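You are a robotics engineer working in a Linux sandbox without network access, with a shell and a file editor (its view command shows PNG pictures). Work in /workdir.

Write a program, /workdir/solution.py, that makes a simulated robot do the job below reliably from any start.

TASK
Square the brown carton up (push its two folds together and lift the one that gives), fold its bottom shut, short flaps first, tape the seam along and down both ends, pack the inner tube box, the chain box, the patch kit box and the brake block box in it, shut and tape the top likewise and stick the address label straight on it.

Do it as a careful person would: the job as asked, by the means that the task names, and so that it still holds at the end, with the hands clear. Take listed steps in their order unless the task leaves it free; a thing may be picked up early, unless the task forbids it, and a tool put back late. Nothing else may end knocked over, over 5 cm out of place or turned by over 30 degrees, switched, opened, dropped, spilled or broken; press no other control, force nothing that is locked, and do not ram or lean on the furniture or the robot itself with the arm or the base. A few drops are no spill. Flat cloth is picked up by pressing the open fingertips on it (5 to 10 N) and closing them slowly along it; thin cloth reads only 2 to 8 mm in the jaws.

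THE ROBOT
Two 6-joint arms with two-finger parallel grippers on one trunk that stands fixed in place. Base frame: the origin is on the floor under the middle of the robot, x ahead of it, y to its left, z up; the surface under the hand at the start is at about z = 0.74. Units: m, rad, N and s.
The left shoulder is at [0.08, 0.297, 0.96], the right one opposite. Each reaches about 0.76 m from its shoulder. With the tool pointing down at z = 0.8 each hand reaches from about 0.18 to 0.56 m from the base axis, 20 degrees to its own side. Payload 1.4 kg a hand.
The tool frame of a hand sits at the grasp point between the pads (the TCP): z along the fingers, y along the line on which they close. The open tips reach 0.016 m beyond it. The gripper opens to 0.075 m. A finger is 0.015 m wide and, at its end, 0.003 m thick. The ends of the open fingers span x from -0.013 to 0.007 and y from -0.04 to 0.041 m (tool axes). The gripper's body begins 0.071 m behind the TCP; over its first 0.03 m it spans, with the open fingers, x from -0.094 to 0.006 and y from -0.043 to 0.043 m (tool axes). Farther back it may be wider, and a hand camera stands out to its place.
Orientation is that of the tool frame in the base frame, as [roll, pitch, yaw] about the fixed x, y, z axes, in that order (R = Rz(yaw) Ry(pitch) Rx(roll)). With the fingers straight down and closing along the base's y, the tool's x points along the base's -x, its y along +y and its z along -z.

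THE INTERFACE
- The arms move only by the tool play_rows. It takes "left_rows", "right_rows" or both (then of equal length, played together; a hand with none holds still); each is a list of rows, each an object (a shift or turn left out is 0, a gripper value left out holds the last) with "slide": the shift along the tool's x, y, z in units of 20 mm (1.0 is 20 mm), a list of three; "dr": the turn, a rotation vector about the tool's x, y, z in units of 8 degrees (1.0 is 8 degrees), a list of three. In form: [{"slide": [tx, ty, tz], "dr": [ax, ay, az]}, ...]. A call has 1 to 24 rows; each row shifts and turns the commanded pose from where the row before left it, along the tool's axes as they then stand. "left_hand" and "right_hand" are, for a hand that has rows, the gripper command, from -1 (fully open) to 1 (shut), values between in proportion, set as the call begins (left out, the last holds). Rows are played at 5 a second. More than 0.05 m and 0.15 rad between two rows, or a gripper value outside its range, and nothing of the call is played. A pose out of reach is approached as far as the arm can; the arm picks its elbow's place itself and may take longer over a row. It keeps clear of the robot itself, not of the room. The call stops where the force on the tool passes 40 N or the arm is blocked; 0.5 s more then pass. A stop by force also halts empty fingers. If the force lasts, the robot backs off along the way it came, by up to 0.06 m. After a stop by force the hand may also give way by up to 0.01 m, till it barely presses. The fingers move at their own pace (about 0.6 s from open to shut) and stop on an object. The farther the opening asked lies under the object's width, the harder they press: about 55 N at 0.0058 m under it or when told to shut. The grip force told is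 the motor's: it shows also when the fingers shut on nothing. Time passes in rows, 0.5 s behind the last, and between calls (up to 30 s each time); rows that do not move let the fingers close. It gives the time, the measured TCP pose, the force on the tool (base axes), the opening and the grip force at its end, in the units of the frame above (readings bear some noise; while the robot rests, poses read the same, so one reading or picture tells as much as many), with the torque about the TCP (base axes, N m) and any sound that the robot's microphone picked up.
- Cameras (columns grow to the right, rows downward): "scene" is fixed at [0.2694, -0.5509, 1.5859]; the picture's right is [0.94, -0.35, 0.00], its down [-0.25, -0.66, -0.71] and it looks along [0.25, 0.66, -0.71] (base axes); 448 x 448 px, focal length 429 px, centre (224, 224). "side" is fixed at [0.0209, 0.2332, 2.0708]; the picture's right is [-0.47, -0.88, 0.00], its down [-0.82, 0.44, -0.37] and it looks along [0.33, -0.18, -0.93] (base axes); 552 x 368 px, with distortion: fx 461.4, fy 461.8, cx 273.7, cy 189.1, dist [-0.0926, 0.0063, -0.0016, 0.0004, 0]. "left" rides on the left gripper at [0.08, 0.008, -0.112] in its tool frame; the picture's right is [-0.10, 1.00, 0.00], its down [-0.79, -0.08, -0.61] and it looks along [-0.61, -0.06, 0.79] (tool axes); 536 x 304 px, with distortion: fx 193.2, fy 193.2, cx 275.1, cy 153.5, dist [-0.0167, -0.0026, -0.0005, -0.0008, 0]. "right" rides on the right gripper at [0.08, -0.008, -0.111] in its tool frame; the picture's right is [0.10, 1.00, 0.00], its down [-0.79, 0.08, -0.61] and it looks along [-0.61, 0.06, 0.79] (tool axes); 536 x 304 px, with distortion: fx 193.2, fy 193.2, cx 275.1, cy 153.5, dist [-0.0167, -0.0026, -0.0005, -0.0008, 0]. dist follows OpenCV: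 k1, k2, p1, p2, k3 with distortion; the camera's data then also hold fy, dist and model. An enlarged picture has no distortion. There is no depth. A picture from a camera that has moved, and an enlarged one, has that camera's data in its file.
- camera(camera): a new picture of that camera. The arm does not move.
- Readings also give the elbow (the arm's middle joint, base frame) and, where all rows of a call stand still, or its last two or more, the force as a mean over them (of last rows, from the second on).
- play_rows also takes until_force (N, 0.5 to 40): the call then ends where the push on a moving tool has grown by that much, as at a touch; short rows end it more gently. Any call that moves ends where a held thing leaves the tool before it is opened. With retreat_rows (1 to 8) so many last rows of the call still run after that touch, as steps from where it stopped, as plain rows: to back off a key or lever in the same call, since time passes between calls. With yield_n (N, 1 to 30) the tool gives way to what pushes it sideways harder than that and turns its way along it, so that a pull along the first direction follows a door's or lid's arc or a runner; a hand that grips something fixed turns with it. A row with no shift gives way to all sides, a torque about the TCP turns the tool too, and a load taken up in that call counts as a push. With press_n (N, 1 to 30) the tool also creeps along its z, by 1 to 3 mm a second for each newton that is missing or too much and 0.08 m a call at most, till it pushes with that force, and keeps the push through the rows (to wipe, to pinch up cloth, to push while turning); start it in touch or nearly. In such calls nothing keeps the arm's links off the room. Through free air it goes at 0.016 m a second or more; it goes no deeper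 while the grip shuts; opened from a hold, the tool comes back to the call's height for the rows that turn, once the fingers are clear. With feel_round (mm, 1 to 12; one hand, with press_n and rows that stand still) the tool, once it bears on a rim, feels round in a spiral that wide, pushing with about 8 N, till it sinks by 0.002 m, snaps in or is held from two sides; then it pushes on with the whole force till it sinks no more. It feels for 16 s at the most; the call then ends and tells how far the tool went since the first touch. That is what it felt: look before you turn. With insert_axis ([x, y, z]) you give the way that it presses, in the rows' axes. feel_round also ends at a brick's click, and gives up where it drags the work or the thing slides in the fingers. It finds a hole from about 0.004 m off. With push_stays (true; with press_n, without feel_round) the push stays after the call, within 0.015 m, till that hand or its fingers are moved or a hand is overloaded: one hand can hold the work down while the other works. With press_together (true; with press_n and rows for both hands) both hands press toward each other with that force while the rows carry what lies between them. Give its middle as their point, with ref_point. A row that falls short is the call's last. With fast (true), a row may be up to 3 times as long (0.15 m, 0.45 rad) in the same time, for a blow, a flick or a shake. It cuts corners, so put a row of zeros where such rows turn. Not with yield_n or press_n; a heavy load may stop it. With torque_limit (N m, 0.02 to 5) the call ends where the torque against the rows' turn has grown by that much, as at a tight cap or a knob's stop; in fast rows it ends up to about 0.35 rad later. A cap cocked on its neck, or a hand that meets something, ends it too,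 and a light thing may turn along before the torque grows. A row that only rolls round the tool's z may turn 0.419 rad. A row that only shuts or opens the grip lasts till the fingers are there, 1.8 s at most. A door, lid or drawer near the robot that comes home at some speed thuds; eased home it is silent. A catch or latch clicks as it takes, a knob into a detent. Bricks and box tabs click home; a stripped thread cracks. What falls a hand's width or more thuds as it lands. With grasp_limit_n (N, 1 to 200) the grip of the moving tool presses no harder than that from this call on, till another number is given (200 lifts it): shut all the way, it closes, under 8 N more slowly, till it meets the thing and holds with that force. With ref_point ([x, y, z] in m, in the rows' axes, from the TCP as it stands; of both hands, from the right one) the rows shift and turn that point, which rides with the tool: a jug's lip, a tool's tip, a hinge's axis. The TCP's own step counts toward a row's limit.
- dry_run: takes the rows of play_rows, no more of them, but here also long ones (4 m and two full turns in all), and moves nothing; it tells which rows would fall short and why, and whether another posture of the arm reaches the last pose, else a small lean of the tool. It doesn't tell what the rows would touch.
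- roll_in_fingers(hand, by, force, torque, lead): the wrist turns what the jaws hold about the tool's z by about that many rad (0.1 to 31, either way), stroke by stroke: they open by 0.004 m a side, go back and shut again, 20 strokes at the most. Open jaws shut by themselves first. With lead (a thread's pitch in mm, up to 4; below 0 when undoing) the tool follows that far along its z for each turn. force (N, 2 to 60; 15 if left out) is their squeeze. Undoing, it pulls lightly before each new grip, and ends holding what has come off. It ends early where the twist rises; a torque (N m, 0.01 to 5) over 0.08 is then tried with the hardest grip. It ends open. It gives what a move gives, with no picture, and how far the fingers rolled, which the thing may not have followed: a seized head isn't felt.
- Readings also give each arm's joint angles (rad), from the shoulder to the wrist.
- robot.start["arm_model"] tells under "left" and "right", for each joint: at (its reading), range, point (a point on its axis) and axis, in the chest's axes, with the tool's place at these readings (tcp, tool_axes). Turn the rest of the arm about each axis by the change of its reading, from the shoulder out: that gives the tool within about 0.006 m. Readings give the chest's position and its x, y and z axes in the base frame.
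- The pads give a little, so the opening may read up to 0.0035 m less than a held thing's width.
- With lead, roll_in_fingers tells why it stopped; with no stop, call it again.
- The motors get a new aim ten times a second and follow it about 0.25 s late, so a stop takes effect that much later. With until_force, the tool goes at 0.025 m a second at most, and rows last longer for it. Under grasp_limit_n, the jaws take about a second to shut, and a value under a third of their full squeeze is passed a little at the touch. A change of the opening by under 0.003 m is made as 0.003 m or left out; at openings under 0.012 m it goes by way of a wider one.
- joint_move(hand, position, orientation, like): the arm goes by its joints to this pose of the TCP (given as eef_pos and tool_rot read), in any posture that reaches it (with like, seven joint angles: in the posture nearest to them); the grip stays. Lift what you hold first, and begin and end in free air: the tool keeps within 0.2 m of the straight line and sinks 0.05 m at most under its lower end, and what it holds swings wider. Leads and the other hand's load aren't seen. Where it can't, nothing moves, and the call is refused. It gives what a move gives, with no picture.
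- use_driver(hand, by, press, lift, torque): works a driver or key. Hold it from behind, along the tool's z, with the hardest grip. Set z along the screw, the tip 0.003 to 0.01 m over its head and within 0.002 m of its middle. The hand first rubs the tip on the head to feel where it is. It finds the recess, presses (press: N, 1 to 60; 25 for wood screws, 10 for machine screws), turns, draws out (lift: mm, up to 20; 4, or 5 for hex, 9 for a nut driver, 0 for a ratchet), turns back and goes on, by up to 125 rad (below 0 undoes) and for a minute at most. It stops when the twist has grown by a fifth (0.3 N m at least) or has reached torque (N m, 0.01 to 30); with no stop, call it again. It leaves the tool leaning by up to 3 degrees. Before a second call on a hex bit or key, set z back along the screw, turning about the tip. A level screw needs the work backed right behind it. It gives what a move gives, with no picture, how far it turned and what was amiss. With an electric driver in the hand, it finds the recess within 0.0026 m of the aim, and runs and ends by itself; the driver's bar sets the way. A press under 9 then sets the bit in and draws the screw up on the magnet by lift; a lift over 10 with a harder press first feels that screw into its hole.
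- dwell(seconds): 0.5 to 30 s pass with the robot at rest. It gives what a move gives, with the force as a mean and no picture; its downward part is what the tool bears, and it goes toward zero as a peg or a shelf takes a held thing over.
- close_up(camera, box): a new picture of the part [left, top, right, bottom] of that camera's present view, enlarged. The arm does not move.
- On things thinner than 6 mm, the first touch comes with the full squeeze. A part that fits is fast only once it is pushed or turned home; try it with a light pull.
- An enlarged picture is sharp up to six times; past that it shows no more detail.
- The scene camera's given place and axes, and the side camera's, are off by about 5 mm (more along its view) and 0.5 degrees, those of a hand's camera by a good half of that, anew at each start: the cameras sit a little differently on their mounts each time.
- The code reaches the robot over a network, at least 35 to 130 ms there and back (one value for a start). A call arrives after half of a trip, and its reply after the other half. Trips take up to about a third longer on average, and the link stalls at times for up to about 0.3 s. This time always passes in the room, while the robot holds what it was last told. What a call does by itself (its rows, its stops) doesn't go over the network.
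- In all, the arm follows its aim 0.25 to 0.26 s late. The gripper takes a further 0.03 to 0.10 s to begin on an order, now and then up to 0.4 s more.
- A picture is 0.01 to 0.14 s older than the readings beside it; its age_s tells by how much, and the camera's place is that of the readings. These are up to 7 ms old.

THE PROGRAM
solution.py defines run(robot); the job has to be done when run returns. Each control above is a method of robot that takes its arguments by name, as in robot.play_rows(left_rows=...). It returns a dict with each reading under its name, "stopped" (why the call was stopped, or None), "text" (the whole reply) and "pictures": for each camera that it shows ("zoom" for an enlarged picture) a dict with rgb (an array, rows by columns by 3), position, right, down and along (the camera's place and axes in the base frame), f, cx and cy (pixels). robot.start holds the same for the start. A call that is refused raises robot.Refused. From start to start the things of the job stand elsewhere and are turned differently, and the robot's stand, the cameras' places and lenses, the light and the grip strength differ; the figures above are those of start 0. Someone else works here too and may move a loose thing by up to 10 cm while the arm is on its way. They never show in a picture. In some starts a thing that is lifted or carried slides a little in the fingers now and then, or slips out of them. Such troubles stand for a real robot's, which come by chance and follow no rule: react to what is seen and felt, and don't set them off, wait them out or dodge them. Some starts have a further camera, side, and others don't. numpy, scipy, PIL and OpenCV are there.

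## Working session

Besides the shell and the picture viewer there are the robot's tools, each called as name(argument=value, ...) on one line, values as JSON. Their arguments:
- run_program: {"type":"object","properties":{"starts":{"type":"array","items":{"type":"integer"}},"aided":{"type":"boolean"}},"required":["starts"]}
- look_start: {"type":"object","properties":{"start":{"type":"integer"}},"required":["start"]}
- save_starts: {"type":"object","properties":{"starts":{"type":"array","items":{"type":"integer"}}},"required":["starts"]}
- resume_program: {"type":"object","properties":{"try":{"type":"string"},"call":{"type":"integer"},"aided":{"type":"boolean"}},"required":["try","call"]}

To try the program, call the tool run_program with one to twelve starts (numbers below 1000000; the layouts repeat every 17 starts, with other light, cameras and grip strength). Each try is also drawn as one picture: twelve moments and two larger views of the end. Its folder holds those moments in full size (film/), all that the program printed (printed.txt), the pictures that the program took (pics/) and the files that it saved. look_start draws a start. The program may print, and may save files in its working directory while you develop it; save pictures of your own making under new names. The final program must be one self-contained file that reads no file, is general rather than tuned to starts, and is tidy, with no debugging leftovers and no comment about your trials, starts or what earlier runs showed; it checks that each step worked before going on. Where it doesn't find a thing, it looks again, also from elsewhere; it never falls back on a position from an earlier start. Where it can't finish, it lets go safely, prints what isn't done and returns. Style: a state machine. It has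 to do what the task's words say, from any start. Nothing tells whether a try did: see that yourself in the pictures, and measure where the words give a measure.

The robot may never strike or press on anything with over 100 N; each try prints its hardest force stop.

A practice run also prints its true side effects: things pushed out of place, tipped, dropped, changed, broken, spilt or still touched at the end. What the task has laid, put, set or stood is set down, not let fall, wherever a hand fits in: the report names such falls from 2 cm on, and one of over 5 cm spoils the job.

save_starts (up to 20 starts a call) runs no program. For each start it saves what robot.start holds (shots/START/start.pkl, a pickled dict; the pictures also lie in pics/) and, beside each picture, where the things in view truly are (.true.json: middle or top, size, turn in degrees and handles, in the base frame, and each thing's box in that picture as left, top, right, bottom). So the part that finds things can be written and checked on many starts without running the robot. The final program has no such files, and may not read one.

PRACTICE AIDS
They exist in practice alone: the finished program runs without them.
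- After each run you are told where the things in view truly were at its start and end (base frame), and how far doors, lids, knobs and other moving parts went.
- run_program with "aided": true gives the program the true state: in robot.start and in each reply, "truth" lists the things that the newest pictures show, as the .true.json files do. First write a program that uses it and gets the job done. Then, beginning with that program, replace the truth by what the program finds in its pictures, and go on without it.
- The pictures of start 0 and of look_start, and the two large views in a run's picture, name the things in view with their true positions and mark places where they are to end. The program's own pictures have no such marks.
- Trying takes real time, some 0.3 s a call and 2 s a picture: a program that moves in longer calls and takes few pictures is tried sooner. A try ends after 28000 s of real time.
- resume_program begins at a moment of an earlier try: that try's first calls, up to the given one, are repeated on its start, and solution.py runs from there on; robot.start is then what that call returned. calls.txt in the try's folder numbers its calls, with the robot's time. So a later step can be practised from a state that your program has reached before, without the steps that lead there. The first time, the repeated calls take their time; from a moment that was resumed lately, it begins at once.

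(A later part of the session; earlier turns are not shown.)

```bash
cd /workdir; cat src/20_things.py src/30_plan.py
```

```text
# ---------------------------------------------------------------- the things on the table

Block = namedtuple('Block', 'centre axes half margin', defaults=(0.0,))

BOARD = 0.0035                  # thickness of the card
LENGTH, WIDTH = 0.22, 0.16      # of the carton, inside
FLAP = 0.0795
SHORT_SIDES, LONG_SIDES = (0, 2), (1, 3)
TOP, BOTTOM = 1, -1


class Carton:
    """Four walls hinged into a tube, with a flap at both ends of each.

    Its x axis runs along the long walls and its z axis from bottom to top. The sides are
    numbered round z from the short wall at +x. The corner angle is 0 when flat, 90 when square.
    """

    def __init__(self, centre, axes, corner, flaps=None):
        self.centre, self.axes, self.corner = centre, axes, corner
        self.flaps = dict(flaps or {(side, end): 0.0 for side in range(4) for end in (TOP, BOTTOM)})

    def changed(self, centre=None, axes=None, corner=None, flaps=()):
        return Carton(self.centre if centre is None else centre, self.axes if axes is None else axes,
                      self.corner if corner is None else corner, {**self.flaps, **dict(flaps)})

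    def wall(self, side):
        """A wall as a block whose x axis points outward and whose z axis points to the top."""
        slant = heading(180 - self.corner)
        if side in SHORT_SIDES:
            middle, out, half = LENGTH / 2 * AHEAD, np.cross(slant, UP), vec(BOARD / 2, WIDTH / 2, 0.047)
        else:
            middle, out, half = WIDTH / 2 * slant, LEFT, vec(BOARD / 2, LENGTH / 2, 0.0507)
        sign = 1 if side < 2 else -1
        return Block(self.centre + sign * self.axes @ (middle + BOARD / 2 * out),
                     self.axes @ axes_from(UP, sign * out), half)

    def hinge(self, side, end):
        wall = self.wall(side)
        return wall.centre + end * wall.half[2] * wall.axes[:, 2]

    def flap(self, side, end, angle=None):
        """A flap as a block whose x axis points out of its outer face and whose z axis to its free edge."""
        wall = self.wall(side)
        axes = axes_from(end * wall.axes[:, 2], wall.axes[:, 0])
        axes = axes @ turn(LEFT, -(self.flaps[side, end] if angle is None else angle))
        return Block(self.hinge(side, end) + FLAP / 2 * axes[:, 2], axes,
                     vec(BOARD / 2, wall.half[1] - 0.002, FLAP / 2))

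    def blocks(self):
        return [self.wall(side) for side in range(4)] + [self.flap(*key) for key in self.flaps]

    def corners(self):
        return np.vstack([corners_of(block) for block in self.blocks()])

    def resting(self, gap=0.0):
        """The same carton with its lowest point this far over the table."""
        return self.changed(self.centre + (TABLE + gap - self.corners()[:, 2].min()) * UP)

    def at(self, place, course):
        """The same carton slid to a place on the table and turned so that it runs along this bearing."""
        return self.changed(vec(*place[:2], self.centre[2]), turn(UP, course - self.course()) @ self.axes)

    def tipped(self, angle):
        return self.changed(axes=turn(self.along(), angle) @ self.axes).resting()

    def toward(self, goal, part):
        return self.at(self.centre + (goal.centre - self.centre) * part,
                       self.course() + wrap(goal.course() - self.course()) * part)

    def bent(self, sides, angle):
        """The same carton with these of its upper flaps at another angle."""
        return self.changed(flaps={(side, self.upper_end()): angle for side in sides})

    def squared(self):
        """The standing carton once its short flaps have pushed it square; both pairs of walls give alike."""
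        return self.changed(axes=self.axes @ turn(UP, (90 - self.corner) / 2), corner=90) if self.upper_end() else self

    def course(self):
        return bearing(self.along()) % 360

    def left_side(self):
        """The short side that is nearer to the left arm."""
        return 0 if self.axes[:, 0] @ heading(110) > 0 else 2

    def side_of(self, arm):
        """The short side that is nearer to an arm."""
        return self.left_side() if arm.side > 0 else 2 - self.left_side()

    def along(self):
        """The direction of the long walls, toward the left arm."""
        return unit(self.axes[:, 0] * vec(1, 1, 0)) * (1 - self.left_side())

    def upper_end(self):
        """TOP or BOTTOM, or 0 while the carton lies on a wall."""
        return int(round(self.axes[2, 2]))

    def is_loose(self):
        """Whether no flap is bent in far enough to keep the walls square."""
        return max(self.flaps.values()) < 35

    def is_shut(self, angle=80):
        """Whether the carton stands with both upper long flaps bent in by more than this."""
        return self.upper_end() and min(self.flaps[side, self.upper_end()] for side in LONG_SIDES) > angle

    def lid(self):
        """The outer face of the upper end once that is shut, with x along the seam."""
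        return Block(self.centre + (0.0507 + BOARD / 2) * UP, axes_from(UP, self.along()),
                     vec(LENGTH / 2 + BOARD, WIDTH / 2 + BOARD, 0))

    def floor(self):
        """The inside of the shut bottom of the upright carton, with x along the seam."""
        return Block(vec(*self.centre[:2], TABLE + 2 * BOARD), self.lid().axes, vec(LENGTH / 2, WIDTH / 2, 0))

    def holds(self, box):
        floor = self.floor()
        return self.upper_end() == TOP and np.all(np.abs((box.centre - floor.centre) @ floor.axes)[:2] < floor.half[:2] + 0.012)


def corners_of(block):
    return block.centre + (np.stack(grid(*[(-1, 1)] * 3), -1) * block.half) @ block.axes.T


def moved(thing, old, new):
    """A block that has gone along with something as that went from its old pose to its new one."""
    change = new.axes @ old.axes.T
    return thing._replace(centre=new.centre + change @ (thing.centre - old.centre), axes=change @ thing.axes)


def apart(a, b):
    """About how far the edges of a thing lie apart in two of its poses."""
    return norm(a.centre - b.centre) + 0.1 * norm(rotation_vector(a.axes.T @ b.axes))


# The tape gun's frame: x from the handle toward the roller, z along the roller.
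GUN_HALF = vec(0.1535, 0.0625, 0.029)
GUN_WEIGHT = 2.2
ROLL, ROLL_RADIUS = vec(0.037, 0.01, 0), 0.053
ROLLER, ROLLER_RADIUS = vec(0.1415, -0.0495, 0), 0.012
HANDLE, HANDLE_HALF = vec(-0.088, -0.017, 0), vec(0.064, 0.011, 0.014)
GUN_SPHERES = np.array([[*(ROLL + 0.028 * heading(angle)), 0.027] for angle in range(0, 360, 60)]
                       + [[-0.135, -0.017, 0, 0.02], [-0.1, -0.017, 0, 0.02], [0.11, -0.03, 0, 0.024]])

# The boxes, as they are to lie in the frame of the carton's floor: two stacks of two.
SLOTS = {'inner tube box': Block(vec(-0.053, 0, 0.021), np.eye(3), vec(0.055, 0.026, 0.021)),
         'chain box': Block(vec(0.062, 0, 0.015), np.eye(3), vec(0.044, 0.027, 0.015)),
         'patch kit box': Block(vec(-0.06, 0, 0.054), np.eye(3), vec(0.034, 0.02, 0.012)),
         'brake block box': Block(vec(0.059, 0, 0.045), np.eye(3), vec(0.03, 0.021, 0.015))}
BOX_WEIGHTS = dict(zip(SLOTS, (1.3, 2.5, 0.3, 0.5)))

# The label's frame: x along its long side, from the end that stands out of the feeder.
LABEL_HALF, LABEL_HEIGHT = vec(0.057, 0.038, 0.0002), TABLE + 0.075
LABEL_SPHERES = np.array([[x, y, z, 0.022] for x, z in ((-0.02, 0), (0.015, -0.04)) for y in (-0.02, 0.02)])
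FEEDER_HALF, SIGN_HALF = vec(0.059, 0.06, 0.036), vec(0.002, 0.21, 0.16)

LEVEL = np.eye(3)
ORIGIN = Block(ZERO, LEVEL, ZERO)
TABLE_SIZE = vec(0.65, 1.2)
TABLE_TOP = Block(vec(0.7, 0, TABLE - 0.1), LEVEL, vec(0.7, 1, 0.1), 0.003)
TRUNK = [Block(vec(0.02, 0, 0.825), LEVEL, vec(0.137, 0.45, 0.027), 0.015),
         Block(vec(0.02, 0, 0.875), LEVEL, vec(0.1, 0.37, 0.03), 0.015),
         Block(vec(-0.05, 0, 1.2), LEVEL, vec(0.027, 0.027, 0.5), 0.02)]
# Where things may stand before anything has been looked at: on the table, at its back and at its ends.
UNSEEN = TRUNK + [TABLE_TOP._replace(margin=0.1), Block(vec(0.8, 0, TABLE), LEVEL, vec(0.22, 1, 0.23)),
                  Block(vec(0.7, 0.49, 1), LEVEL, vec(0.5, 0.1, 1)), Block(vec(0.7, -0.65, 1), LEVEL, vec(0.5, 0.1, 1))]


def gun_blocks(gun):
    parts = [Block(ROLL, turn(UP, angle), vec(0.05, 0.029, 0.029), 0.003) for angle in (0, 60, 120)]
    parts += [Block(vec(0.11, -0.028, 0), turn(UP, -30), vec(0.052, 0.018, 0.029), 0.003),
              Block(HANDLE, LEVEL, HANDLE_HALF, 0.002)]
    return [moved(part, ORIGIN, gun) for part in parts]


def load_of(name, thing):
    """Spheres that fill a carried thing, its weight, and its point of balance."""
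    if name == 'gun':
        return GUN_SPHERES, GUN_WEIGHT, ROLL
    if name == 'label':
        return LABEL_SPHERES, 0, ZERO
    return np.c_[corners_of(ORIGIN._replace(half=thing.half - 0.008)), np.full(8, 0.012)], BOX_WEIGHTS[name], ZERO


def blocks_of(name, thing):
    if name == 'carton':
        return thing.blocks()
    return gun_blocks(thing) if name == 'gun' else [thing._replace(margin=0.01 if name == 'sign' else 0.004)]


class World:
    """Where the things on the table were last seen, by name; what is held, packed or stuck on is left out."""

    def __init__(self):
        self.things = {}
        self.walls = []
        self.table_edge = None

    @property
    def carton(self):
        return self.things['carton']

    def all_but(self, *names):
        """The obstacles on and round the table, without these things."""
        return TRUNK + self.walls + [block for name, thing in self.things.items() if name not in names
                                     for block in blocks_of(name, thing)]

    def clutter(self):
        return self.all_but('carton')

    def around(self):
        return [TABLE_TOP] + self.clutter()

    def everything(self):
        return [TABLE_TOP] + self.all_but()

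    def has_room_for(self, carton, gap=0.012):
        """Whether the carton would stand firmly on the table and clear of everything else."""
        lattice = np.stack(grid((0,), np.linspace(-1, 1, 9), np.linspace(-1, 1, 4)), -1)
        points = np.vstack([block.centre + (lattice * block.half) @ block.axes.T for block in carton.blocks()])
        return carton.centre[0] > self.table_edge + 0.075 and clearance(points, 0, self.clutter()) > gap


# ---------------------------------------------------------------- posture planning

def clearance(centres, radii, blocks, others=None):
    """The least gap, less each block's margin, from a stack of sphere sets to blocks and other spheres."""
    least = np.full(centres.shape[:-2], 1.0)
    flat = centres.reshape(-1, 3).astype(np.float32)
    for block in blocks:
        outside = np.abs((flat - np.float32(block.centre)) @ np.float32(block.axes)) - np.float32(block.half)
        x, y, z = outside.T
        gap = np.sqrt(np.maximum(x, 0) ** 2 + np.maximum(y, 0) ** 2 + np.maximum(z, 0) ** 2)
        gap += np.minimum(np.maximum(np.maximum(x, y), z), 0)
        least = np.minimum(least, (gap.reshape(centres.shape[:-1]) - radii).min(-1) - block.margin)
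    if others is not None:
        places, sizes = np.float32(others[0]), np.float32(others[1])
        square = dot(flat, flat)[:, None] - 2 * flat @ places.T + dot(places, places)
        gap = (np.sqrt(np.maximum(square, 0)) - sizes).min(-1)
        least = np.minimum(least, (gap.reshape(centres.shape[:-1]) - radii).min(-1))
    return least


def room_of(arm, q, command, blocks, others, opening=None):
    """An arm's clearance as it truly stands, and as the robot reckons it from its commands."""
    true, radii = arm.spheres(q, opening)
    told = arm.spheres(command, opening)[0] - arm.shift
    return np.minimum(clearance(true, radii, blocks, others and (others.true, others.radii + 0.01)),
                      clearance(told, radii, TRUNK, others and (others.told, others.radii + 0.015)))


def all_attitudes():
    """Tool frames spread over every direction from straight down to a little over level."""
    frames = []
    for lean in range(0, 106, 15):
        count = max(1, round(24 * np.sin(lean * DEG)))
        toward, roll = grid(np.arange(count) * 360 / count, np.arange(0, 360, 20))
        frames.append(turn(UP, toward) @ turn(LEFT, -lean) @ turn(UP, roll) @ DOWN)
    return np.concatenate(frames)


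ATTITUDES = all_attitudes()
STEEP = ATTITUDES[ATTITUDES[:, 2, 2] < -0.85]
TIGHT = 50.0    # a plan that costs this much leaves no room for error, and is only taken for want of a better one
UNFIT = 5000.0  # one that costs this much breaks a joint stop or runs into something

Sweep = namedtuple('Sweep', 'true told radii')
Stage = namedtuple('Stage', 'aims blocks cost others', defaults=(0.0, None))
Stage.__doc__ = 'One waypoint: a stack of aims to choose from, the obstacles then, and a cost for each aim.'


def touch_aims(point, direction, attitudes=ATTITUDES, force=0.0):
    """Aims that put the leading corner of the shut fingertips on a point, pushing along a direction."""
    corner = TIP_CORNERS[np.argmax(direction @ attitudes @ TIP_CORNERS.T, -1)]
    return Aim(point, attitudes, corner, force * direction)


def placed(aims, frame):
    """Aims that are given in a thing's own frame, in the base frame."""
    return Aim(frame.centre + aims.point @ frame.axes.T, frame.axes @ aims.axes, aims.at, aims.force @ frame.axes.T)


def carried(aim, old, new):
    """An aim that has gone along with a thing from its old pose to its new one."""
    return placed(Aim((aim.point - old.centre) @ old.axes, old.axes.T @ aim.axes, aim.at, aim.force @ old.axes), new)


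def pick(aims, index):
    count = max(len(aims.axes) if aims.axes.ndim == 3 else 1, len(np.atleast_2d(aims.point)))
    return Aim(*(np.broadcast_to(part, (count,) + shape)[index]
                 for part, shape in zip(aims, ((3,), (3, 3), (3,), (3,)))))


def stack(aims):
    return Aim(*map(np.array, zip(*aims)))


def sweep_of(arm, q, command, opening=None):
    (true, radii), (told, _) = arm.spheres(q, opening), arm.spheres(command, opening)
    return Sweep(true.reshape(-1, 3), told.reshape(-1, 3) - arm.shift, np.resize(radii, true.size // 3))


def swept(arm, aims, opening=None):
    """The spheres of an arm at all these aims together."""
    return sweep_of(arm, arm.solve(stack(aims)), arm.command_for(stack(aims)), opening)


def posture_costs(arm, stage, opening=None):
    """The joints for each aim of a stage, and a cost that grows near stops and obstacles."""
    q, command = np.atleast_2d(arm.solve(stage.aims), arm.command_for(stage.aims))
    slack = joint_slack(command)
    cost = 15 * np.maximum(0.3 - slack, 0) ** 2 + TIGHT * (slack < 0.03) + UNFIT * (slack < 0) + stage.cost
    worth = np.argsort(cost)[:max(20, np.sum(cost < UNFIT))]
    gap = np.full(len(q), -0.05)
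    gap[worth] = room_of(arm, q[worth], command[worth], stage.blocks, stage.others, opening)
    return q, cost + 4000 * np.maximum(0.015 - gap, 0) ** 2 + TIGHT * (gap < 0) + UNFIT * (gap < -0.006)


def way_cost(arm, aims, blocks, opening=None, others=None):
    costs = posture_costs(arm, Stage(stack(aims), blocks, 0, others), opening)[1]
    return costs.max() + costs.mean()


def choose(arm, stages, opening=None, rigid=False):
    """The cheapest smooth run of aims, one from each stage (if rigid, the same one), and its cost."""
    solved = [posture_costs(arm, stage, opening) for stage in stages]
    if rigid:
        costs = np.array(np.broadcast_arrays(*(cost for _, cost in solved)))
        total = costs.max(0) + costs.mean(0)
        return [pick(stage.aims, total.argmin()) for stage in stages], total.min()
    kept = [np.argsort(cost)[:400] for _, cost in solved]
    total, came_from = solved[0][1][kept[0]], []
    for i in range(1, len(stages)):
        before, after = solved[i - 1][0][kept[i - 1]], solved[i][0][kept[i]]
        change = dot(before, before)[:, None] - 2 * before @ after.T + dot(after, after)
        options = total[:, None] + 3 * change + 6 * change ** 2
        came_from.append(options.argmin(0))
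        total = options.min(0) + solved[i][1][kept[i]]
    route = [total.argmin()]
    for links in came_from[::-1]:
        route.insert(0, links[route[0]])
    return [pick(stage.aims, keep[i]) for stage, keep, i in zip(stages, kept, route)], total.min()


def cheapest(plans):
    return min(plans, key=lambda pair: pair[1])


def best_of(plans, what):
    """The cheapest of some (plan, cost) pairs, provided that it can be carried out."""
    plan, cost = cheapest(plans)
    if cost >= UNFIT:
        raise Trouble(f'no posture serves to {what}')
    return plan


def search(options, rate, enough, most=30):
    """Rate (option, cost) pairs further, cheapest first, until one adds little enough; give the best pair."""
    best = (None, np.inf)
    for option, cost in sorted(options, key=lambda pair: pair[1])[:most]:
        if best[1] <= cost + enough or best[0] and cost >= UNFIT:
            break
        plan, more = rate(option)
        best = cheapest([best, (plan, cost + more)])
    return best


def find_route(arm, start, goal, blocks, others):
    """Joint vectors that lead through free air from one posture to another."""
    def room(q):
        return room_of(arm, q, q - arm.offset, blocks, others)

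    def free(a, b, count=13):
        """Whether the straight way in joint space keeps its distance; less will do near an end that has less."""
        a, b = np.broadcast_arrays(a, b)
        part = np.linspace(0, 1, count)
        gaps = room(a[..., None, :] + (b - a)[..., None, :] * part[:, None])
        span = norm((b - a) * LEVERS)[..., None]
        needed = [np.maximum(gap + 0.06 * away, np.minimum(gap + 0.3 * away, 0.004)) - 0.002
                  for gap, away in ((gaps[..., :1], span * part), (gaps[..., -1:], span * (1 - part)))]
        return np.all(gaps >= np.minimum(0.012, np.minimum(*needed)), -1)

    def routes():
        yield [goal]
        random = np.random.default_rng(0)
        for spread in (0.03, 0.07, 0.14, 0.22):
            stops = start + (goal - start) * random.beta(0.6, 0.6, (500, 1)) + random.normal(0, spread, (500, 6)) / LEVERS
            stops = stops[joint_slack(arm.reading_for(stops)) > 0.1]
            stops = stops[(room(stops) > 0.02) & (stops[:, 1:4].sum(1) > 0.3)][:150]
            stops = stops[np.argsort(norm((stops - start) * LEVERS) + norm((stops - goal) * LEVERS))]
            from_start, to_goal = free(start, stops), free(stops, goal)
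            yield from ([stop, goal] for stop in stops[from_start & to_goal])
            for first in stops[from_start][:12]:
                yield from ([first, second, goal] for second in stops[to_goal][:25][free(first, stops[to_goal][:25])][:3])

    for route in routes():
        if all(free(a, b, 3 + int(norm((b - a) * LEVERS) / 0.003)) for a, b in zip([start] + route, route)):
            return route
    raise Trouble(f'the {arm.name} arm has no free way')
```

```bash
cd /workdir; cat src/35_holds.py
```

```text
# ---------------------------------------------------------------- holds and pushes
# Each plan gives the aims of one hand through one piece of work, and their cost.

WORK_SPOT = vec(0.395, -0.08)   # where both hands get best at the standing carton
FOLD_SPOTS = np.linspace(-0.03, 0.03, 5)
# The right jaws' way over the top and back, as (corner angle, push downward, gap behind, gap above).
PAST_SQUARE = [(85, 0, 0, 0.003), (95, 4), (106, 5), (116, 5), (126, 5), (137, 5),
               (126, 2), (114, 2), (102, 1), (90, 0, 0.003, 0.002), (84, 0, 0.02, 0.03)]
FEEL_FROM = 0.016   # from how far over its place a held thing is lowered by feel
ASTRIDE = 0.04      # the opening of the jaws that take the carton past square
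FIRST_BEND = 65     # how far the first long flap is bent by the jaws, degrees
SEAM_SPOT = 0.07    # where the left hand holds the seam, from its middle


def jaws_along(closing, leans, side_leans=(0,)):
    """Tool frames that close along a level direction and lean about it, with a cost for tipping sideways."""
    lean, side_lean, flip = grid(leans, side_leans, (-1, 1))
    z = turn(np.cross(UP, closing), side_lean) @ turn(closing, lean) @ -UP
    return axes_from(z, np.cross(closing, z) * flip[:, None]), 0.1 * np.abs(side_lean)


def flat_frame(carton):
    """On the table under the middle of the wall that the carton lies on, with x toward the left fold."""
    lowest = min((carton.wall(side).centre for side in LONG_SIDES), key=lambda centre: centre[2])
    return Block(vec(*lowest[:2], TABLE), axes_from(UP, carton.along()), ZERO)


def opened(carton, corner):
    """The lying carton at another corner angle, with the wall that it lies on left in place."""
    other = carton.changed(corner=corner)
    return other.changed(other.centre + flat_frame(carton).centre - flat_frame(other).centre).resting()


def sprung_back(carton):
    """The carton as it is likely to be once nothing holds it."""
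    if not carton.upper_end():
        return opened(carton, max(2, carton.corner - 60))
    end = carton.upper_end()
    free = LONG_SIDES if carton.is_shut(60) else range(4)
    return carton.changed(flaps={(side, end): 0.56 * carton.flaps[side, end] for side in free})


def tilted(carton, angle):
    """The flat carton lifted at its right fold as a whole."""
    fold = flat_frame(carton).centre + LENGTH / 2 * carton.along()
    tilt = turn(np.cross(UP, carton.along()), angle)
    return carton.changed(fold + tilt @ (carton.centre - fold), tilt @ carton.axes)


def fold_aim(arm, carton, spot, corner, squeeze=0.0, back=0.0, above=0.0):
    """Shut fingertips on this hand's fold of the carton, as it opens to a corner angle."""
    left_fold = vec(LENGTH / 2, 0, BOARD)
    right_fold = vec(-LENGTH / 2 - WIDTH * np.cos(corner * DEG), 0, BOARD + WIDTH * np.sin(corner * DEG))
    push, inward = squeeze * unit(left_fold - right_fold), -arm.side * AHEAD
    point, push, lean = (left_fold, -push[0] * AHEAD, 52 if corner > 93 else 35) if arm.side > 0 else (right_fold, push, 24)
    point = point - back * inward + above * UP + spot * LEFT
    axes = axes_from(inward * np.sin(lean * DEG) - UP * np.cos(lean * DEG), LEFT)
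    return placed(Aim(point, axes, touch_aims(point, inward, axes).at * vec(0, 1, 1), push), flat_frame(carton))


def astride_aim(arm, carton, spot, corner, press=0.0, back=0.0, above=0.0):
    """Open jaws astride the upper right fold: one fingertip on the top wall, the other behind the right wall."""
    depth = ASTRIDE * np.sin(24 * DEG) - BOARD
    inside = min(0.003, (depth * np.cos(corner * DEG) - BOARD) / np.sin(corner * DEG))
    aim = fold_aim(arm, carton, spot, corner, 0, back - inside, above - depth)
    return aim._replace(at=TIP - ASTRIDE / 2 * LEFT, force=-press * UP)


def slid_along(carton, way):
    return carton.changed(carton.centre + way * carton.along())


def fold_spot(world, arms, carton, creep=0.0):
    """Where along the folds of the flat carton the hands have most room, if it creeps so far to the left."""
    def cost(arm, pose, spot):
        way = [fold_aim(arm, pose, spot, *moment) for moment in ((2, 0, 0.012), (2, 20), (90, 3))]
        return way_cost(arm, way, world.clutter(), 0) + 300 * spot ** 2

    crept = slid_along(carton, creep)
    if not (world.has_room_for(carton, creep / 2) and world.has_room_for(opened(crept, 90), creep / 2)):
        return None, UNFIT
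    return cheapest((spot, cost(arms[0], crept, spot) + cost(arms[1], carton, spot)) for spot in FOLD_SPOTS)


def squaring_plan(world, arms, carton):
    """The left fingertips stop the opened carton while the right jaws raise it and take it past square.

    On the way they push it as far to the right as this and the carrying after it need; that pose is given too.
    """
    left, right = arms

    def plan(there, spot):
        corner = 80 if apart(there, carton) else 106
        stopping = [fold_aim(left, carton, spot, corner, *moment)
                    for moment in [(0, 0.02, 0.03), (0, 0.002, 0.004)] + [(2, 0, 0.004)] * 5]
        stopping += [fold_aim(left, there, spot, *moment) for moment in [(corner, 2, 0, 0.004), (95, 2, 0, 0.004)]]
        stopping += [fold_aim(left, there, spot, 106, 0, *gaps) for gaps in [(0, 0.004), (0.09, 0.07), (0.15, 0.17)]]
        pushing = [astride_aim(right, carton, spot, carton.corner, 0, 0.02, 0.03)]
        pushing += [astride_aim(right, carton, spot, angle, 0, 0, 0.003) for angle in np.linspace(carton.corner, 76, 6)]
        pushing += [astride_aim(right, there, spot, *moment) for moment in PAST_SQUARE]
        ways = {left: stopping, right: pushing}
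        return (ways, opened(there, 82)), 600 * spot ** 2 + sum(way_cost(arm, ways[arm], world.clutter(), 0) for arm in arms)

    def rate(there):
        (ways, square), cost = cheapest(plan(there, spot) for spot in FOLD_SPOTS)
        if cost >= UNFIT or not world.has_room_for(opened(there, 135), 0):
            return None, UNFIT
        tip = tip_for(square, BOTTOM)
        return (ways, square), cost + min(carrying_cost(world, arms, square, square.at(WORK_SPOT, 86), tip), 20 * TIGHT) / 4

    return search([(slid_along(carton, -shift), 60 * shift) for shift in (0, 0.025, 0.05, 0.075, 0.1)], rate, 4)


def drag_plan(arm, point, start, goal, blocks, press, rise=0.0):
    """Shut fingertips that come down on a point of a thing, draw it to a goal and lift off."""
    way, down = carried(Aim(point, LEVEL), start, goal).point - point, -press * UP
    drag = down + 0.45 * press * way / max(norm(way), 0.005)
    moments = [(start, rise + 0.03, ZERO), (start, 0, ZERO), (start, 0, down), (start, 0, drag), (goal, 0, drag),
               (goal, 0, down / 2), (goal, 0, ZERO), (goal, rise + 0.05, ZERO)]
    return choose(arm, [Stage(shifted(carried(touch_aims(point, -UP, STEEP), start, pose), above * UP, force),
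                              blocks, 2 * (1 + STEEP[:, 2, 2])) for pose, above, force in moments], 0, rigid=True)


def tipping(carton, goal, tip):
    """The poses of a carton that is lifted a little, tipped about its long axis and set down at a goal."""
    poses = [carton.toward(goal, part) for part in np.linspace(0, 1, 10)]
    poses = [pose.tipped(tip * i / 9).resting(0.012) for i, pose in enumerate(poses)]
    return [carton] + poses + [poses[-1].resting(-0.002)]


def squeeze_plan(world, arm, poses):
    """Shut fingertips on a short wall, from before the touch through the carton's poses to after it.

    They hold best when they meet the wall at a slant, with the back of one finger toward it.
    """
    carton = poses[0]
    wall = carton.wall(carton.side_of(arm))
    inward, normal = unit(carton.centre - wall.centre) @ carton.axes, -wall.axes[:, 0] @ carton.axes
    lean, toward, roll = grid((56, 60), np.arange(0, 360, 5), np.arange(0, 360, 5))
    axes = axes_from(normal, UP) @ turn(UP, toward) @ turn(LEFT, lean) @ turn(UP, roll)
    axes = axes[np.abs(axes[:, :, 0] @ normal + 0.05) < 0.2]
    balance = np.average([block.centre for block in carton.blocks()], 0,
                         [block.half.prod() for block in carton.blocks()])
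    point = (wall.centre + BOARD / 2 * wall.axes[:, 0] + balance - 2 * carton.centre) @ carton.axes
    point += 0.02 * (normal - inward)   # toward the sharper corner, so that the squeeze squares the carton
    moments = [(carton, 0.025, 0), (carton, 0, 0)] + [(pose, 0, 8) for pose in poses]
    moments += [(poses[-1], 0, 0), (poses[-1], 0.025, 0)]
    return choose(arm, [Stage(placed(touch_aims(point - gap * inward, inward, axes, force), pose), world.around())
                        for pose, gap, force in moments], 0, rigid=True)


def carrying_cost(world, arms, carton, goal, tip):
    return sum(squeeze_plan(world, arm, tipping(carton, goal, tip))[1] for arm in arms)


def tip_for(carton, end):
    """By how much the carton has to be tipped, if it lies on a wall, to stand with this end up."""
    return 0 if carton.upper_end() else 90 * np.sign(np.cross(end * carton.axes[:, 2], UP) @ carton.along())


def short_flap_plan(world, arm, carton, side, reach, others=None):
    """Shut fingertips that fold a short flap in and past level, keeping to their half of the carton."""
    end, out = carton.upper_end(), unit(carton.wall(side).centre - carton.centre)
    start, stages = carton.flaps[side, end], []
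    angles = [start - 20, *(start + (90 - start) * vec(0, 0.11, 0.22, 0.33, 0.5, 0.67, 0.83, 1))]
    angles += [102, 112 if end == BOTTOM else 105, 102]
    for angle in angles:
        bent = carton.changed(flaps={(k, end): max(angle, carton.flaps[k, end]) for k in SHORT_SIDES})
        bent = bent.squared() if angle > 25 else bent
        face = bent.flap(side, end).axes[:, 0]
        point = carton.hinge(side, end) + reach * (UP * np.cos(angle * DEG) - out * np.sin(angle * DEG))
        lean = np.arccos(np.clip(-ATTITUDES[:, :, 2] @ face, -1, 1)) / DEG
        axes = ATTITUDES[(lean < 70) & ((lean > 50) & (np.abs(ATTITUDES[:, :, 0] @ face) < 0.3) | (angle > 25))]
        blocks = world.around() + [bent.wall(k)._replace(margin=0.004) for k in range(4)]
        blocks += [bent.flap(k, end)._replace(margin=-0.01 if k == side or bent.flaps[k, end] > 80 else 0.004)
                   for k in range(4)]
        blocks.append(Block(carton.centre - 0.2 * out, axes_from(UP, out), vec(0.2, 0.25, 0.6), 0.008))
        stages.append(Stage(touch_aims(point + BOARD / 2 * face, -face, axes, np.clip(angle - start, 0, 20) / 5),
                            blocks, 0.3 * (-axes[:, :, 2] @ face) * (angle < 60)))
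    return choose(arm, stages[:-1] + [stages[-1]._replace(others=others)], 0)


def span_plan(world, arm, carton, away):
    """Open jaws that take the left short flap down and then hold both, clear of the long flap `away`."""
    side, end = carton.left_side(), carton.upper_end()
    out, stages = unit(carton.wall(side).centre - carton.centre), []
    axes, _ = jaws_along(out, np.arange(-50, 51, 5))
    for angle in (30, 50, 65, 80, 95):
        point = (carton.hinge(side, end) + 0.0725 * (UP * np.cos(angle * DEG) - out * np.sin(angle * DEG))
                 - 0.039 * out + BOARD / 2 * UP - 0.005 * carton.wall(away).axes[:, 0])
        blocks = world.around() + carton.blocks()[:4]
        blocks += [carton.flap(away, end, max(45 * (angle > 90), carton.flaps[away, end])), carton.flap(4 - away, end)]
        stages.append(Stage(Aim(point, axes, touch_aims(point, -UP, axes).at * vec(1, 0, 1),
                                -UP * np.clip(angle - 60, 0, 30) / 6), blocks))
    return choose(arm, stages, OPEN, rigid=True)


def pinch_plan(world, arm, poses, side, others=None, leave=0.05):
    """Jaws that come down over a standing flap, go with it through the carton's poses and draw off it again."""
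    flaps = [pose.flap(side, pose.upper_end()) for pose in poses]
    spot, lean, flip = grid(np.linspace(-1, 1, 7) * (flaps[0].half[1] - 0.012), np.arange(-80, 81, 5), (-1, 1))
    z = turn(AHEAD, lean) @ -UP
    axes, stages = axes_from(z, np.cross(AHEAD, z) * flip[:, None]), []
    for i, back in [(0, 0.05)] + [(i, 0) for i in range(len(poses))] + [(-1, leave)]:
        blocks = [block._replace(margin=-0.003) for block in poses[i].blocks()]
        blocks.append(flaps[i]._replace(half=flaps[i].half + back * AHEAD))
        stages.append(Stage(placed(Aim((0.018 + back) * UP + spot[:, None] * LEFT, axes), flaps[i]),
                            world.around() + blocks, 0, others))
    return choose(arm, stages, 0.014, rigid=True)


def bend_plan(world, arm, carton, side, angles, others, leave=0.05):
    return pinch_plan(world, arm, [carton.bent([side], angle) for angle in angles], side, others, leave)


def truing_plan(world, arms, carton, goal):
    """Both hands on the short flaps of the standing tube, which they draw to a goal and a little past square."""
    poses = [carton.toward(goal, min(part, 1)).changed(corner=carton.corner + (92 - carton.corner) * part)
             for part in (0, 0.25, 0.5, 0.75, 1, 1.2, 1)]
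    ways, total, others = {}, 0, None
    for arm in arms:
        ways[arm], cost = pinch_plan(world, arm, poses, carton.side_of(arm), others)
        total, others = total + cost, swept(arm, ways[arm][-2:], 0.034)
    return ways, total


def seam_plan(world, arm, carton, others, taping):
    """Jaws that bear on both long flaps across the seam and take them down; also their opening at each aim.

    They keep clear of the other arm, first as it holds a flap and then as it comes taping.
    """
    end, lid = carton.upper_end(), carton.lid()
    start = min(carton.flaps[side, end] for side in LONG_SIDES) - 3
    axes, cost = jaws_along(lid.axes[:, 1], np.arange(-50, 51, 5), (-5, 0, 5))
    cost = cost + 2 * np.maximum(axes[:, 2, 2] + 0.87, 0)
    moments = [(start, 0.05, 0)] + [(start + (68 - start) * part, 0, 5 * part) for part in (0, 0.35, 0.7, 1)]
    stages, openings = [], []
    for angle, above, force in moments + [(80, 0, 5.5), (90, 0, 6)]:
        flaps = [carton.flap(side, end, max(angle, carton.flaps[side, end] - 3)) for side in LONG_SIDES]
        high, low = sorted((flap.centre + flap.axes @ vec(BOARD / 2, 0, 0.019) for flap in flaps), key=lambda p: -p[2])
        across = (low - high) @ lid.axes[:, 1]
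        openings.append(min(OPEN, abs(across)))
        point = high + np.sign(across) * openings[-1] / 2 * lid.axes[:, 1] + SEAM_SPOT * lid.axes[:, 0] + above * UP
        push = -force * sum(flap.axes[:, 0] * (angle >= carton.flaps[side, end] - 3) for side, flap in zip(LONG_SIDES, flaps))
        stages.append(Stage(Aim(point, axes, touch_aims(point, -UP, axes).at * vec(1, 0, 1), push * vec(0.5, 0.5, 1)),
                            world.around() + carton.blocks()[:4], cost, taping if angle == 90 else others if angle < 70 else None))
    aims, cost = choose(arm, stages, OPEN, rigid=True)
    return (aims, openings), cost


def second_bend_plan(world, arm, carton, side, others):
    """The second long flap bent as far as the first one leaves room for, and eased back."""
    start = carton.flaps[side, carton.upper_end()]
    return search([(angle, (68 - angle) / 2) for angle in (68, 63, 58)], lambda angle: bend_plan(
        world, arm, carton, side, [*np.linspace(start, angle, 5), 0.55 * angle], others), 5)


def shutting_cost(world, left, right, carton, first):
    """The cost of all the holds that shut the upper end, with this long flap before the other."""
    side, carton = carton.left_side(), carton.squared()
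    span, cost = span_plan(world, left, carton, first)
    spanning = swept(left, span[-1:], OPEN)
    hold, more = bend_plan(world, right, carton.bent(SHORT_SIDES, 92), first, (0, 30, FIRST_BEND), spanning, 0)
    holding, half_shut = swept(right, hold[-1:], 0.022), carton.bent(SHORT_SIDES, 88).bent([first], FIRST_BEND)
    cost += more
    for plan in (lambda: second_bend_plan(world, left, half_shut, 4 - first, holding),
                 lambda: seam_plan(world, left, half_shut.bent([4 - first], 30), holding, None),
                 lambda: short_flap_plan(world, left, carton, side, 0.062),
                 lambda: short_flap_plan(world, right, carton, 2 - side, 0.052, spanning)):
        cost += plan()[1] if cost < UNFIT else UNFIT
    return cost


def brace_plan(world, arm, lid, others):
    """Shut fingertips that press the carton to the table beside the seam."""
    index, along, across = grid(np.arange(len(STEEP)), (-0.06, -0.02, 0.02, 0.06), (-0.048, 0.048))
    point = lid.centre + np.c_[along, -across] @ lid.axes[:, :2].T
    cost = 3 * np.abs(along - 0.02) + 2 * (1 + STEEP[index, 2, 2])
    return choose(arm, [Stage(touch_aims(point + above * UP, -UP, STEEP[index], force), world.around(), cost, spheres)
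                        for above, force, spheres in ((0.03, 0, None), (0, 13, others))], 0, rigid=True)


def gun_hold(lean, flipped):
    """A hold on the gun's handle, in the gun's frame; flipped, the hand camera looks over the roll."""
    along = -0.06 if flipped else 0.001 * lean - 0.082
    return Aim(vec(along, HANDLE[1], -0.002), turn(LEFT, -lean) @ DOWN @ turn(UP, 180 * flipped))


def roller_aim(hold, lid, along, height, slope, ahead=0.0, up=0.0):
    """The gun's roller at a place in the seam's plane, with the gun sloping down to it from its handle."""
    axes = axes_from(LEFT, -vec(np.cos(slope * DEG), 0, np.sin(slope * DEG))) @ hold.axes
    return placed(Aim(vec(along, 0, height), axes, (ROLLER - hold.point) @ hold.axes, vec(ahead, 0, up)), lid)


# Places of the roller, as (along the seam, over the lid, slope of the gun, push along the seam, push upward).
WALL_RUN, WALL_DEPTH = LENGTH / 2 + BOARD + ROLLER_RADIUS, 0.045
FAR_DEPTH = 0.06    # the tape ends up to two centimetres behind the roller
TAPE_BEFORE = (-WALL_RUN - 0.02, -WALL_DEPTH, 79, 0, 0)
TAPE_UP = [(-WALL_RUN, -WALL_DEPTH, 79, 0, 0), (-WALL_RUN, -WALL_DEPTH, 79, 4, 0), (-WALL_RUN, -0.02, 79, 4, 0)]
TAPE_CLIMB = [(-WALL_RUN + 0.8 * rise, rise - 0.003, 79, 2.5, 0) for rise in np.arange(0, 0.035, 0.006)]
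TAPE_OVER = [(-0.108, ROLLER_RADIUS, 79, 1.5, -4), (-0.015, ROLLER_RADIUS, 92, 1, -4.5)]
TAPE_BACK = [(-0.015, 0.035, 92, 0, 0), (-WALL_RUN - 0.02, 0.035, 79, 0, 0)]
TAPE_OFF = [(WALL_RUN + 0.012, -0.05, 42, 0, 0), (WALL_RUN + 0.045, -0.02, 56, 0, 0), (WALL_RUN + 0.05, 0.045, 60, 0, 0)]


def tape_along(slope):
    return [(0.03, ROLLER_RADIUS, 70, 1, -4.5), (0.06, ROLLER_RADIUS, 45, 1, -4.5), (0.085, ROLLER_RADIUS, slope, 0.5, -4)]


def tape_round(slope, beyond=0.008):
    return [(0.108, ROLLER_RADIUS, slope, 0.5, -4), (0.122, 0.0085, slope, 0, -1),
            (WALL_RUN + beyond, 0.003, slope, 0, 0), (WALL_RUN + beyond, -0.015, slope, 0, 0)]


def tape_down(slope):
    return [(WALL_RUN, -0.015, slope, -4, 0), (WALL_RUN, -FAR_DEPTH, slope + 6, -4, -0.5),
            (WALL_RUN, -FAR_DEPTH, slope + 6, 0, 0)]


def with_gun(arm, hold):
    loaded = copy(arm)
    loaded.load(hold, GUN_SPHERES, GUN_WEIGHT, ROLL)
    loaded.opening = 0.02
    return loaded


def taping_plan(world, left, right, lid, holds):
    """A hold on the gun and its slope at the far wall, low enough for the left arm to reach over it."""
    options, blocks = [], world.around()
    for hold in holds:
        loaded = with_gun(right, hold)
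        start = way_cost(loaded, [roller_aim(hold, lid, *place) for place in [TAPE_BEFORE] + TAPE_UP + TAPE_CLIMB[:4] + TAPE_OVER], blocks)
        for slope in range(-10, 36, 5) if start < UNFIT else (20,):
            way = [roller_aim(hold, lid, *place) for place in tape_along(slope) + tape_round(slope) + tape_down(slope) + TAPE_OFF]
            options.append(((hold, slope, swept(loaded, way[3:-3])), start + way_cost(loaded, way, blocks) + 0.02 * abs(slope)))
    return search(options, lambda option: (option[:2], brace_plan(world, left, lid, option[2])[1]), 2.5)


TAPING_HOLDS = [gun_hold(lean, True) for lean in range(-12, 13, 3)]
GUN_HOLDS = [gun_hold(lean, False) for lean in (0, 10, 20, 30, 40)] + TAPING_HOLDS
GUN_JAWS = 0.055


def grasp_costs(arm, holds, thing, blocks, opening):
    """The cost of each hold on a thing that lies on the table, with the way down to it."""
    return np.max([posture_costs(arm, Stage(shifted(placed(holds, thing), above * UP), blocks), opening)[1]
                   for above in (0, 0.07)], 0)


def gun_costs(world, arm, gun, holds):
    return grasp_costs(arm, stack(holds), gun, world.all_but('gun'), GUN_JAWS)


def gun_aside(world, arm, gun):
    """A place for the gun well to the right and across the arm, where it can be gripped the other way round."""
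    here, options = gun_costs(world, arm, gun, GUN_HOLDS), []
    for distance, direction, across in zip(*grid(np.arange(0.33, 0.5, 0.03), range(-70, -10, 5), (70, 82, 94))):
        axes = turn(UP, direction + across)
        centre = arm.base + distance * heading(direction) - axes @ HANDLE
        place = gun._replace(centre=vec(*centre[:2], gun.centre[2]), axes=axes)
        centres, radii = place.centre + GUN_SPHERES[:, :3] @ axes.T, GUN_SPHERES[:, 3]
        if centres[:, 0].min() > world.table_edge + 0.02 and clearance(centres, radii, world.all_but('gun')) > 0.025:
            cost = np.min(here + gun_costs(world, arm, place, GUN_HOLDS)) + gun_costs(world, arm, place, TAPING_HOLDS).mean()
            options.append((place, cost + 60 * max(centres[:, 1].max() + 0.54, 0) + 3 * apart(place, gun)))
    return best_of(options or [(gun, 0)], 'lay the gun ready')


def box_holds(half):
    """Holds on a box, in its own frame, with the camera on either side."""
    lean, along, about = grid(np.arange(-40, 41, 4), np.linspace(-1, 1, 5) * (half[0] / 3 + 0.002), (0, 180))
    return Aim(np.outer(along, AHEAD) + (half[2] - 0.017) * UP, turn(UP, about) @ turn(LEFT, lean) @ DOWN, TIP)


def jaws_for(box):
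    return min(OPEN, 2 * box.half[1] + 0.024)


def hold_costs(arm, box, blocks):
    """The cost of each hold on a box that lies on the table."""
    holds = box_holds(box.half)
    return 40 * np.abs(holds.point[:, 0]) + grasp_costs(arm, holds, box, blocks, jaws_for(box))


def way_in(arm, laid, floor):
    """Aims that bring a held box from over the standing flaps down to where it is laid."""
    def at_height(height):
        return shifted(laid, (TABLE + height - laid.point[..., 2:]) * UP)

    return [shifted(at_height(0.225), 0.05 * arm.side * floor.axes[:, 0]), at_height(0.15), shifted(laid, FEEL_FROM * UP), laid]


def slot_costs(world, arm, carton, name, holds=None, brush=0.0):
    """For each hold on a box, the cost of laying it in its place, if the hand may brush the carton by so much."""
    holds, names, arm = holds or box_holds(SLOTS[name].half), list(SLOTS), copy(arm)
    arm.unload()
    about = turn(UP, 180 * (holds.axes[:, 0, 0] * arm.side < 0))
    laid = placed(Aim(SLOTS[name].centre + dot(about, holds.point[:, None]), about @ holds.axes, TIP), carton.floor())
    blocks = world.all_but('carton', *names) + [block._replace(margin=-brush) for block in carton.blocks()]
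    blocks += [moved(SLOTS[k], ORIGIN, carton.floor()) for k in names[:names.index(name)]]
    return 2 * np.max([posture_costs(arm, Stage(aims, blocks), 2 * SLOTS[name].half[1] + 0.008)[1]
                       for aims in way_in(arm, laid, carton.floor())], 0)


def packer_of(arms, name):
    """Between the standing flaps a hand fits only when it leans, so each hand packs the far half of the carton."""
    return arms[int(SLOTS[name].centre[0] > 0)]


def pack_plan(world, arms, name):
    """The arm and the hold to take a box with; and a better place on the table, if it cannot go straight in."""
    box, packer, blocks = world.things[name], packer_of(arms, name), [TABLE_TOP] + world.all_but(name)
    inside, here = slot_costs(world, packer, world.carton, name), {arm: hold_costs(arm, box, blocks) for arm in arms}
    options = [(packer, None, here[packer] + inside)]
    for x, y, course in zip(*grid(np.arange(0.24, 0.5, 0.04), np.arange(0.08, 0.34, 0.04), range(0, 180, 30))):
        pose = box._replace(centre=vec(x, y, box.centre[2]), axes=turn(UP, course))
        if options[0][2].min() > 10 and x > world.table_edge + 0.06 and clearance(corners_of(pose), 0, blocks[1:]) > 0.02:
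            after = 6 + np.min(hold_costs(packer, pose, blocks) + inside)
            options += [(arm, way_round, after + here[arm] + hold_costs(arm, way_round, blocks))
                        for arm in arms if after + here[arm].min() < min(option[2].min() for option in options)
                        for way_round in (pose, pose._replace(axes=turn(UP, course + 180)))]
    arm, place, costs = min(options, key=lambda option: option[2].min())
    return (arm, pick(box_holds(box.half), costs.argmin()), place), costs.min()


def fetch_plan(world, arm, name):
    """A way to draw a box over the table with the fingertips, to where the jaws can take it; and that place."""
    box, blocks, options = world.things[name], world.all_but(name), []
    for distance, direction in zip(*grid((0.04, 0.07, 0.1, 0.14), range(0, 360, 20))):
        way = distance * heading(direction)
        goal = box._replace(centre=box.centre + way)
        gap = clearance(np.vstack([corners_of(box) + way * part for part in (0.4, 0.7, 1)]), 0, blocks)
        if goal.centre[0] > world.table_edge + 0.07:
            cost = hold_costs(arm, goal, blocks + [TABLE_TOP]).min() / 2 + 30 * norm(goal.centre - arm.base)
            options.append((goal, cost + 1000 * max(0.01 - gap, 0)))

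    def rate(goal):
        way, cost = drag_plan(arm, box.centre + box.half[2] * UP, box, goal, blocks, 3.5)
        return (way, goal), cost

    return search(options, rate, 1)


def free_place(world, arm, name, hold, home):
    """A free place on the table for a held thing, as near to where it came from as can be."""
    places = [home._replace(centre=home.centre + vec(x, y, 0)) for x, y in zip(*grid(*[np.arange(-0.12, 0.13, 0.04)] * 2))]
    return best_of([(place, 50 * apart(place, home) + UNFIT * (place.centre[0] < min(home.centre[0], world.table_edge + 0.07))
                     + way_cost(arm, [placed(hold, place), shifted(placed(hold, place), 0.07 * UP)], world.all_but()))
                    for place in places], f'put the {name} down')


# Places of the fingertips that hold the label, as (along the label, over it, how far the fingers point down).
LABEL_DOWN = [(0.027, 0.08, 25), (0.027, 0.055, 25), (0.012, 0.035, 28), (0.004, 0.018, 30), (0.002, 0.006, 33)]
LABEL_AWAY = [(0.002, 0.01, 33), (-0.033, 0.02, 33), (-0.1, 0.06, 33)]


def label_hold(slant):
    """A hold on the label's free end, in its own frame, with the fingers at a slant to its length."""
    return Aim(np.multiply.outer(-0.041 - 0.00013 * np.abs(slant), AHEAD), axes_from(heading(slant), -LEFT), TIP)


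def label_aim(label, hold, along, height, pitch):
    point = hold.point + np.multiply.outer(along, AHEAD) + np.multiply.outer(height, UP)
    return placed(Aim(point, turn(LEFT, pitch) @ hold.axes, TIP), label)


def label_place(carton):
    """The label in the middle of the nearer flap, with its long side along the seam."""
    return moved(Block(WIDTH / 4 * LEFT, turn(UP, 180), LABEL_HALF), ORIGIN, carton.lid())


def dab_plan(world, arm, label, along, others=None):
    """Shut fingertips that come down on a part of the label, press it and lift off."""
    point = label.centre + along * label.axes[:, 0]
    return choose(arm, [Stage(touch_aims(point + above * UP, -UP, STEEP, force), world.around(), 2 * (1 + STEEP[:, 2, 2]), others)
                        for above, force in ((0.03, 0), (0, 0), (0, 6), (0, 0), (0.03, 0))], 0, rigid=True)


def laying_plan(world, arms, carton, hold):
    """The way on which the left hand lays the label, with room for the right one to hold it down."""
    (left, right), label = map(copy, arms), label_place(carton)
    left.unload()
    way = [label_aim(label, hold, *place) for place in LABEL_DOWN + LABEL_AWAY]
    blocks = world.around() + [block._replace(margin=-0.005) for block in carton.bent(range(4), 90).blocks()]
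    return way, way_cost(left, way, blocks, 0) + dab_plan(world, right, label, 0.035, swept(left, way[4:5], 0))[1]


def peeling_plan(world, arms, carton):
    """A hold with which the label can also be laid, and the way that takes it off the feeder."""
    label, options = world.things['label'], []
    blocks = [TABLE_TOP, world.things['feeder']._replace(margin=-0.008)] + world.all_but('label', 'feeder', 'carton')
    pitch, rise = grid((10, 15, 20, 25, 30, 35), (27, 50, 75))
    for slant in range(-30, 31, 10):
        places = (-0.035, 0), (0, 0), (-0.11 * np.cos(rise * DEG), 0.11 * np.sin(rise * DEG))
        way, cost = choose(arms[0], [Stage(label_aim(label, label_hold(slant), *place, pitch), blocks + carton.blocks(),
                                           np.abs(pitch - 25) / 20 + rise / 100) for place in places], 0.02, rigid=True)
        options.append(((label_hold(slant), way), cost + abs(slant - 10) / 20))
    return search(options, lambda option: (option, laying_plan(world, arms, carton, option[0])[1]), 3)


def can_work(world, arms, carton, boxes, shut, limit):
    """Whether the work that is left to do on the standing carton can be done where it stands."""
    (left, right), carton = arms, carton.squared().bent(range(4), 0)
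    steps = [lambda name=name: slot_costs(world, packer_of(arms, name), carton, name).min() for name in boxes]
    if shut and 'label' in world.things:
        steps += [lambda: peeling_plan(world, arms, carton.bent(range(4), 90))[1]]
    if not shut:
        steps += [lambda: taping_plan(world, left, right, carton.lid(), TAPING_HOLDS)[1],
                  lambda: min(shutting_cost(world, left, right, carton, first) for first in LONG_SIDES)]
    return all(step() < limit for step in steps)
```

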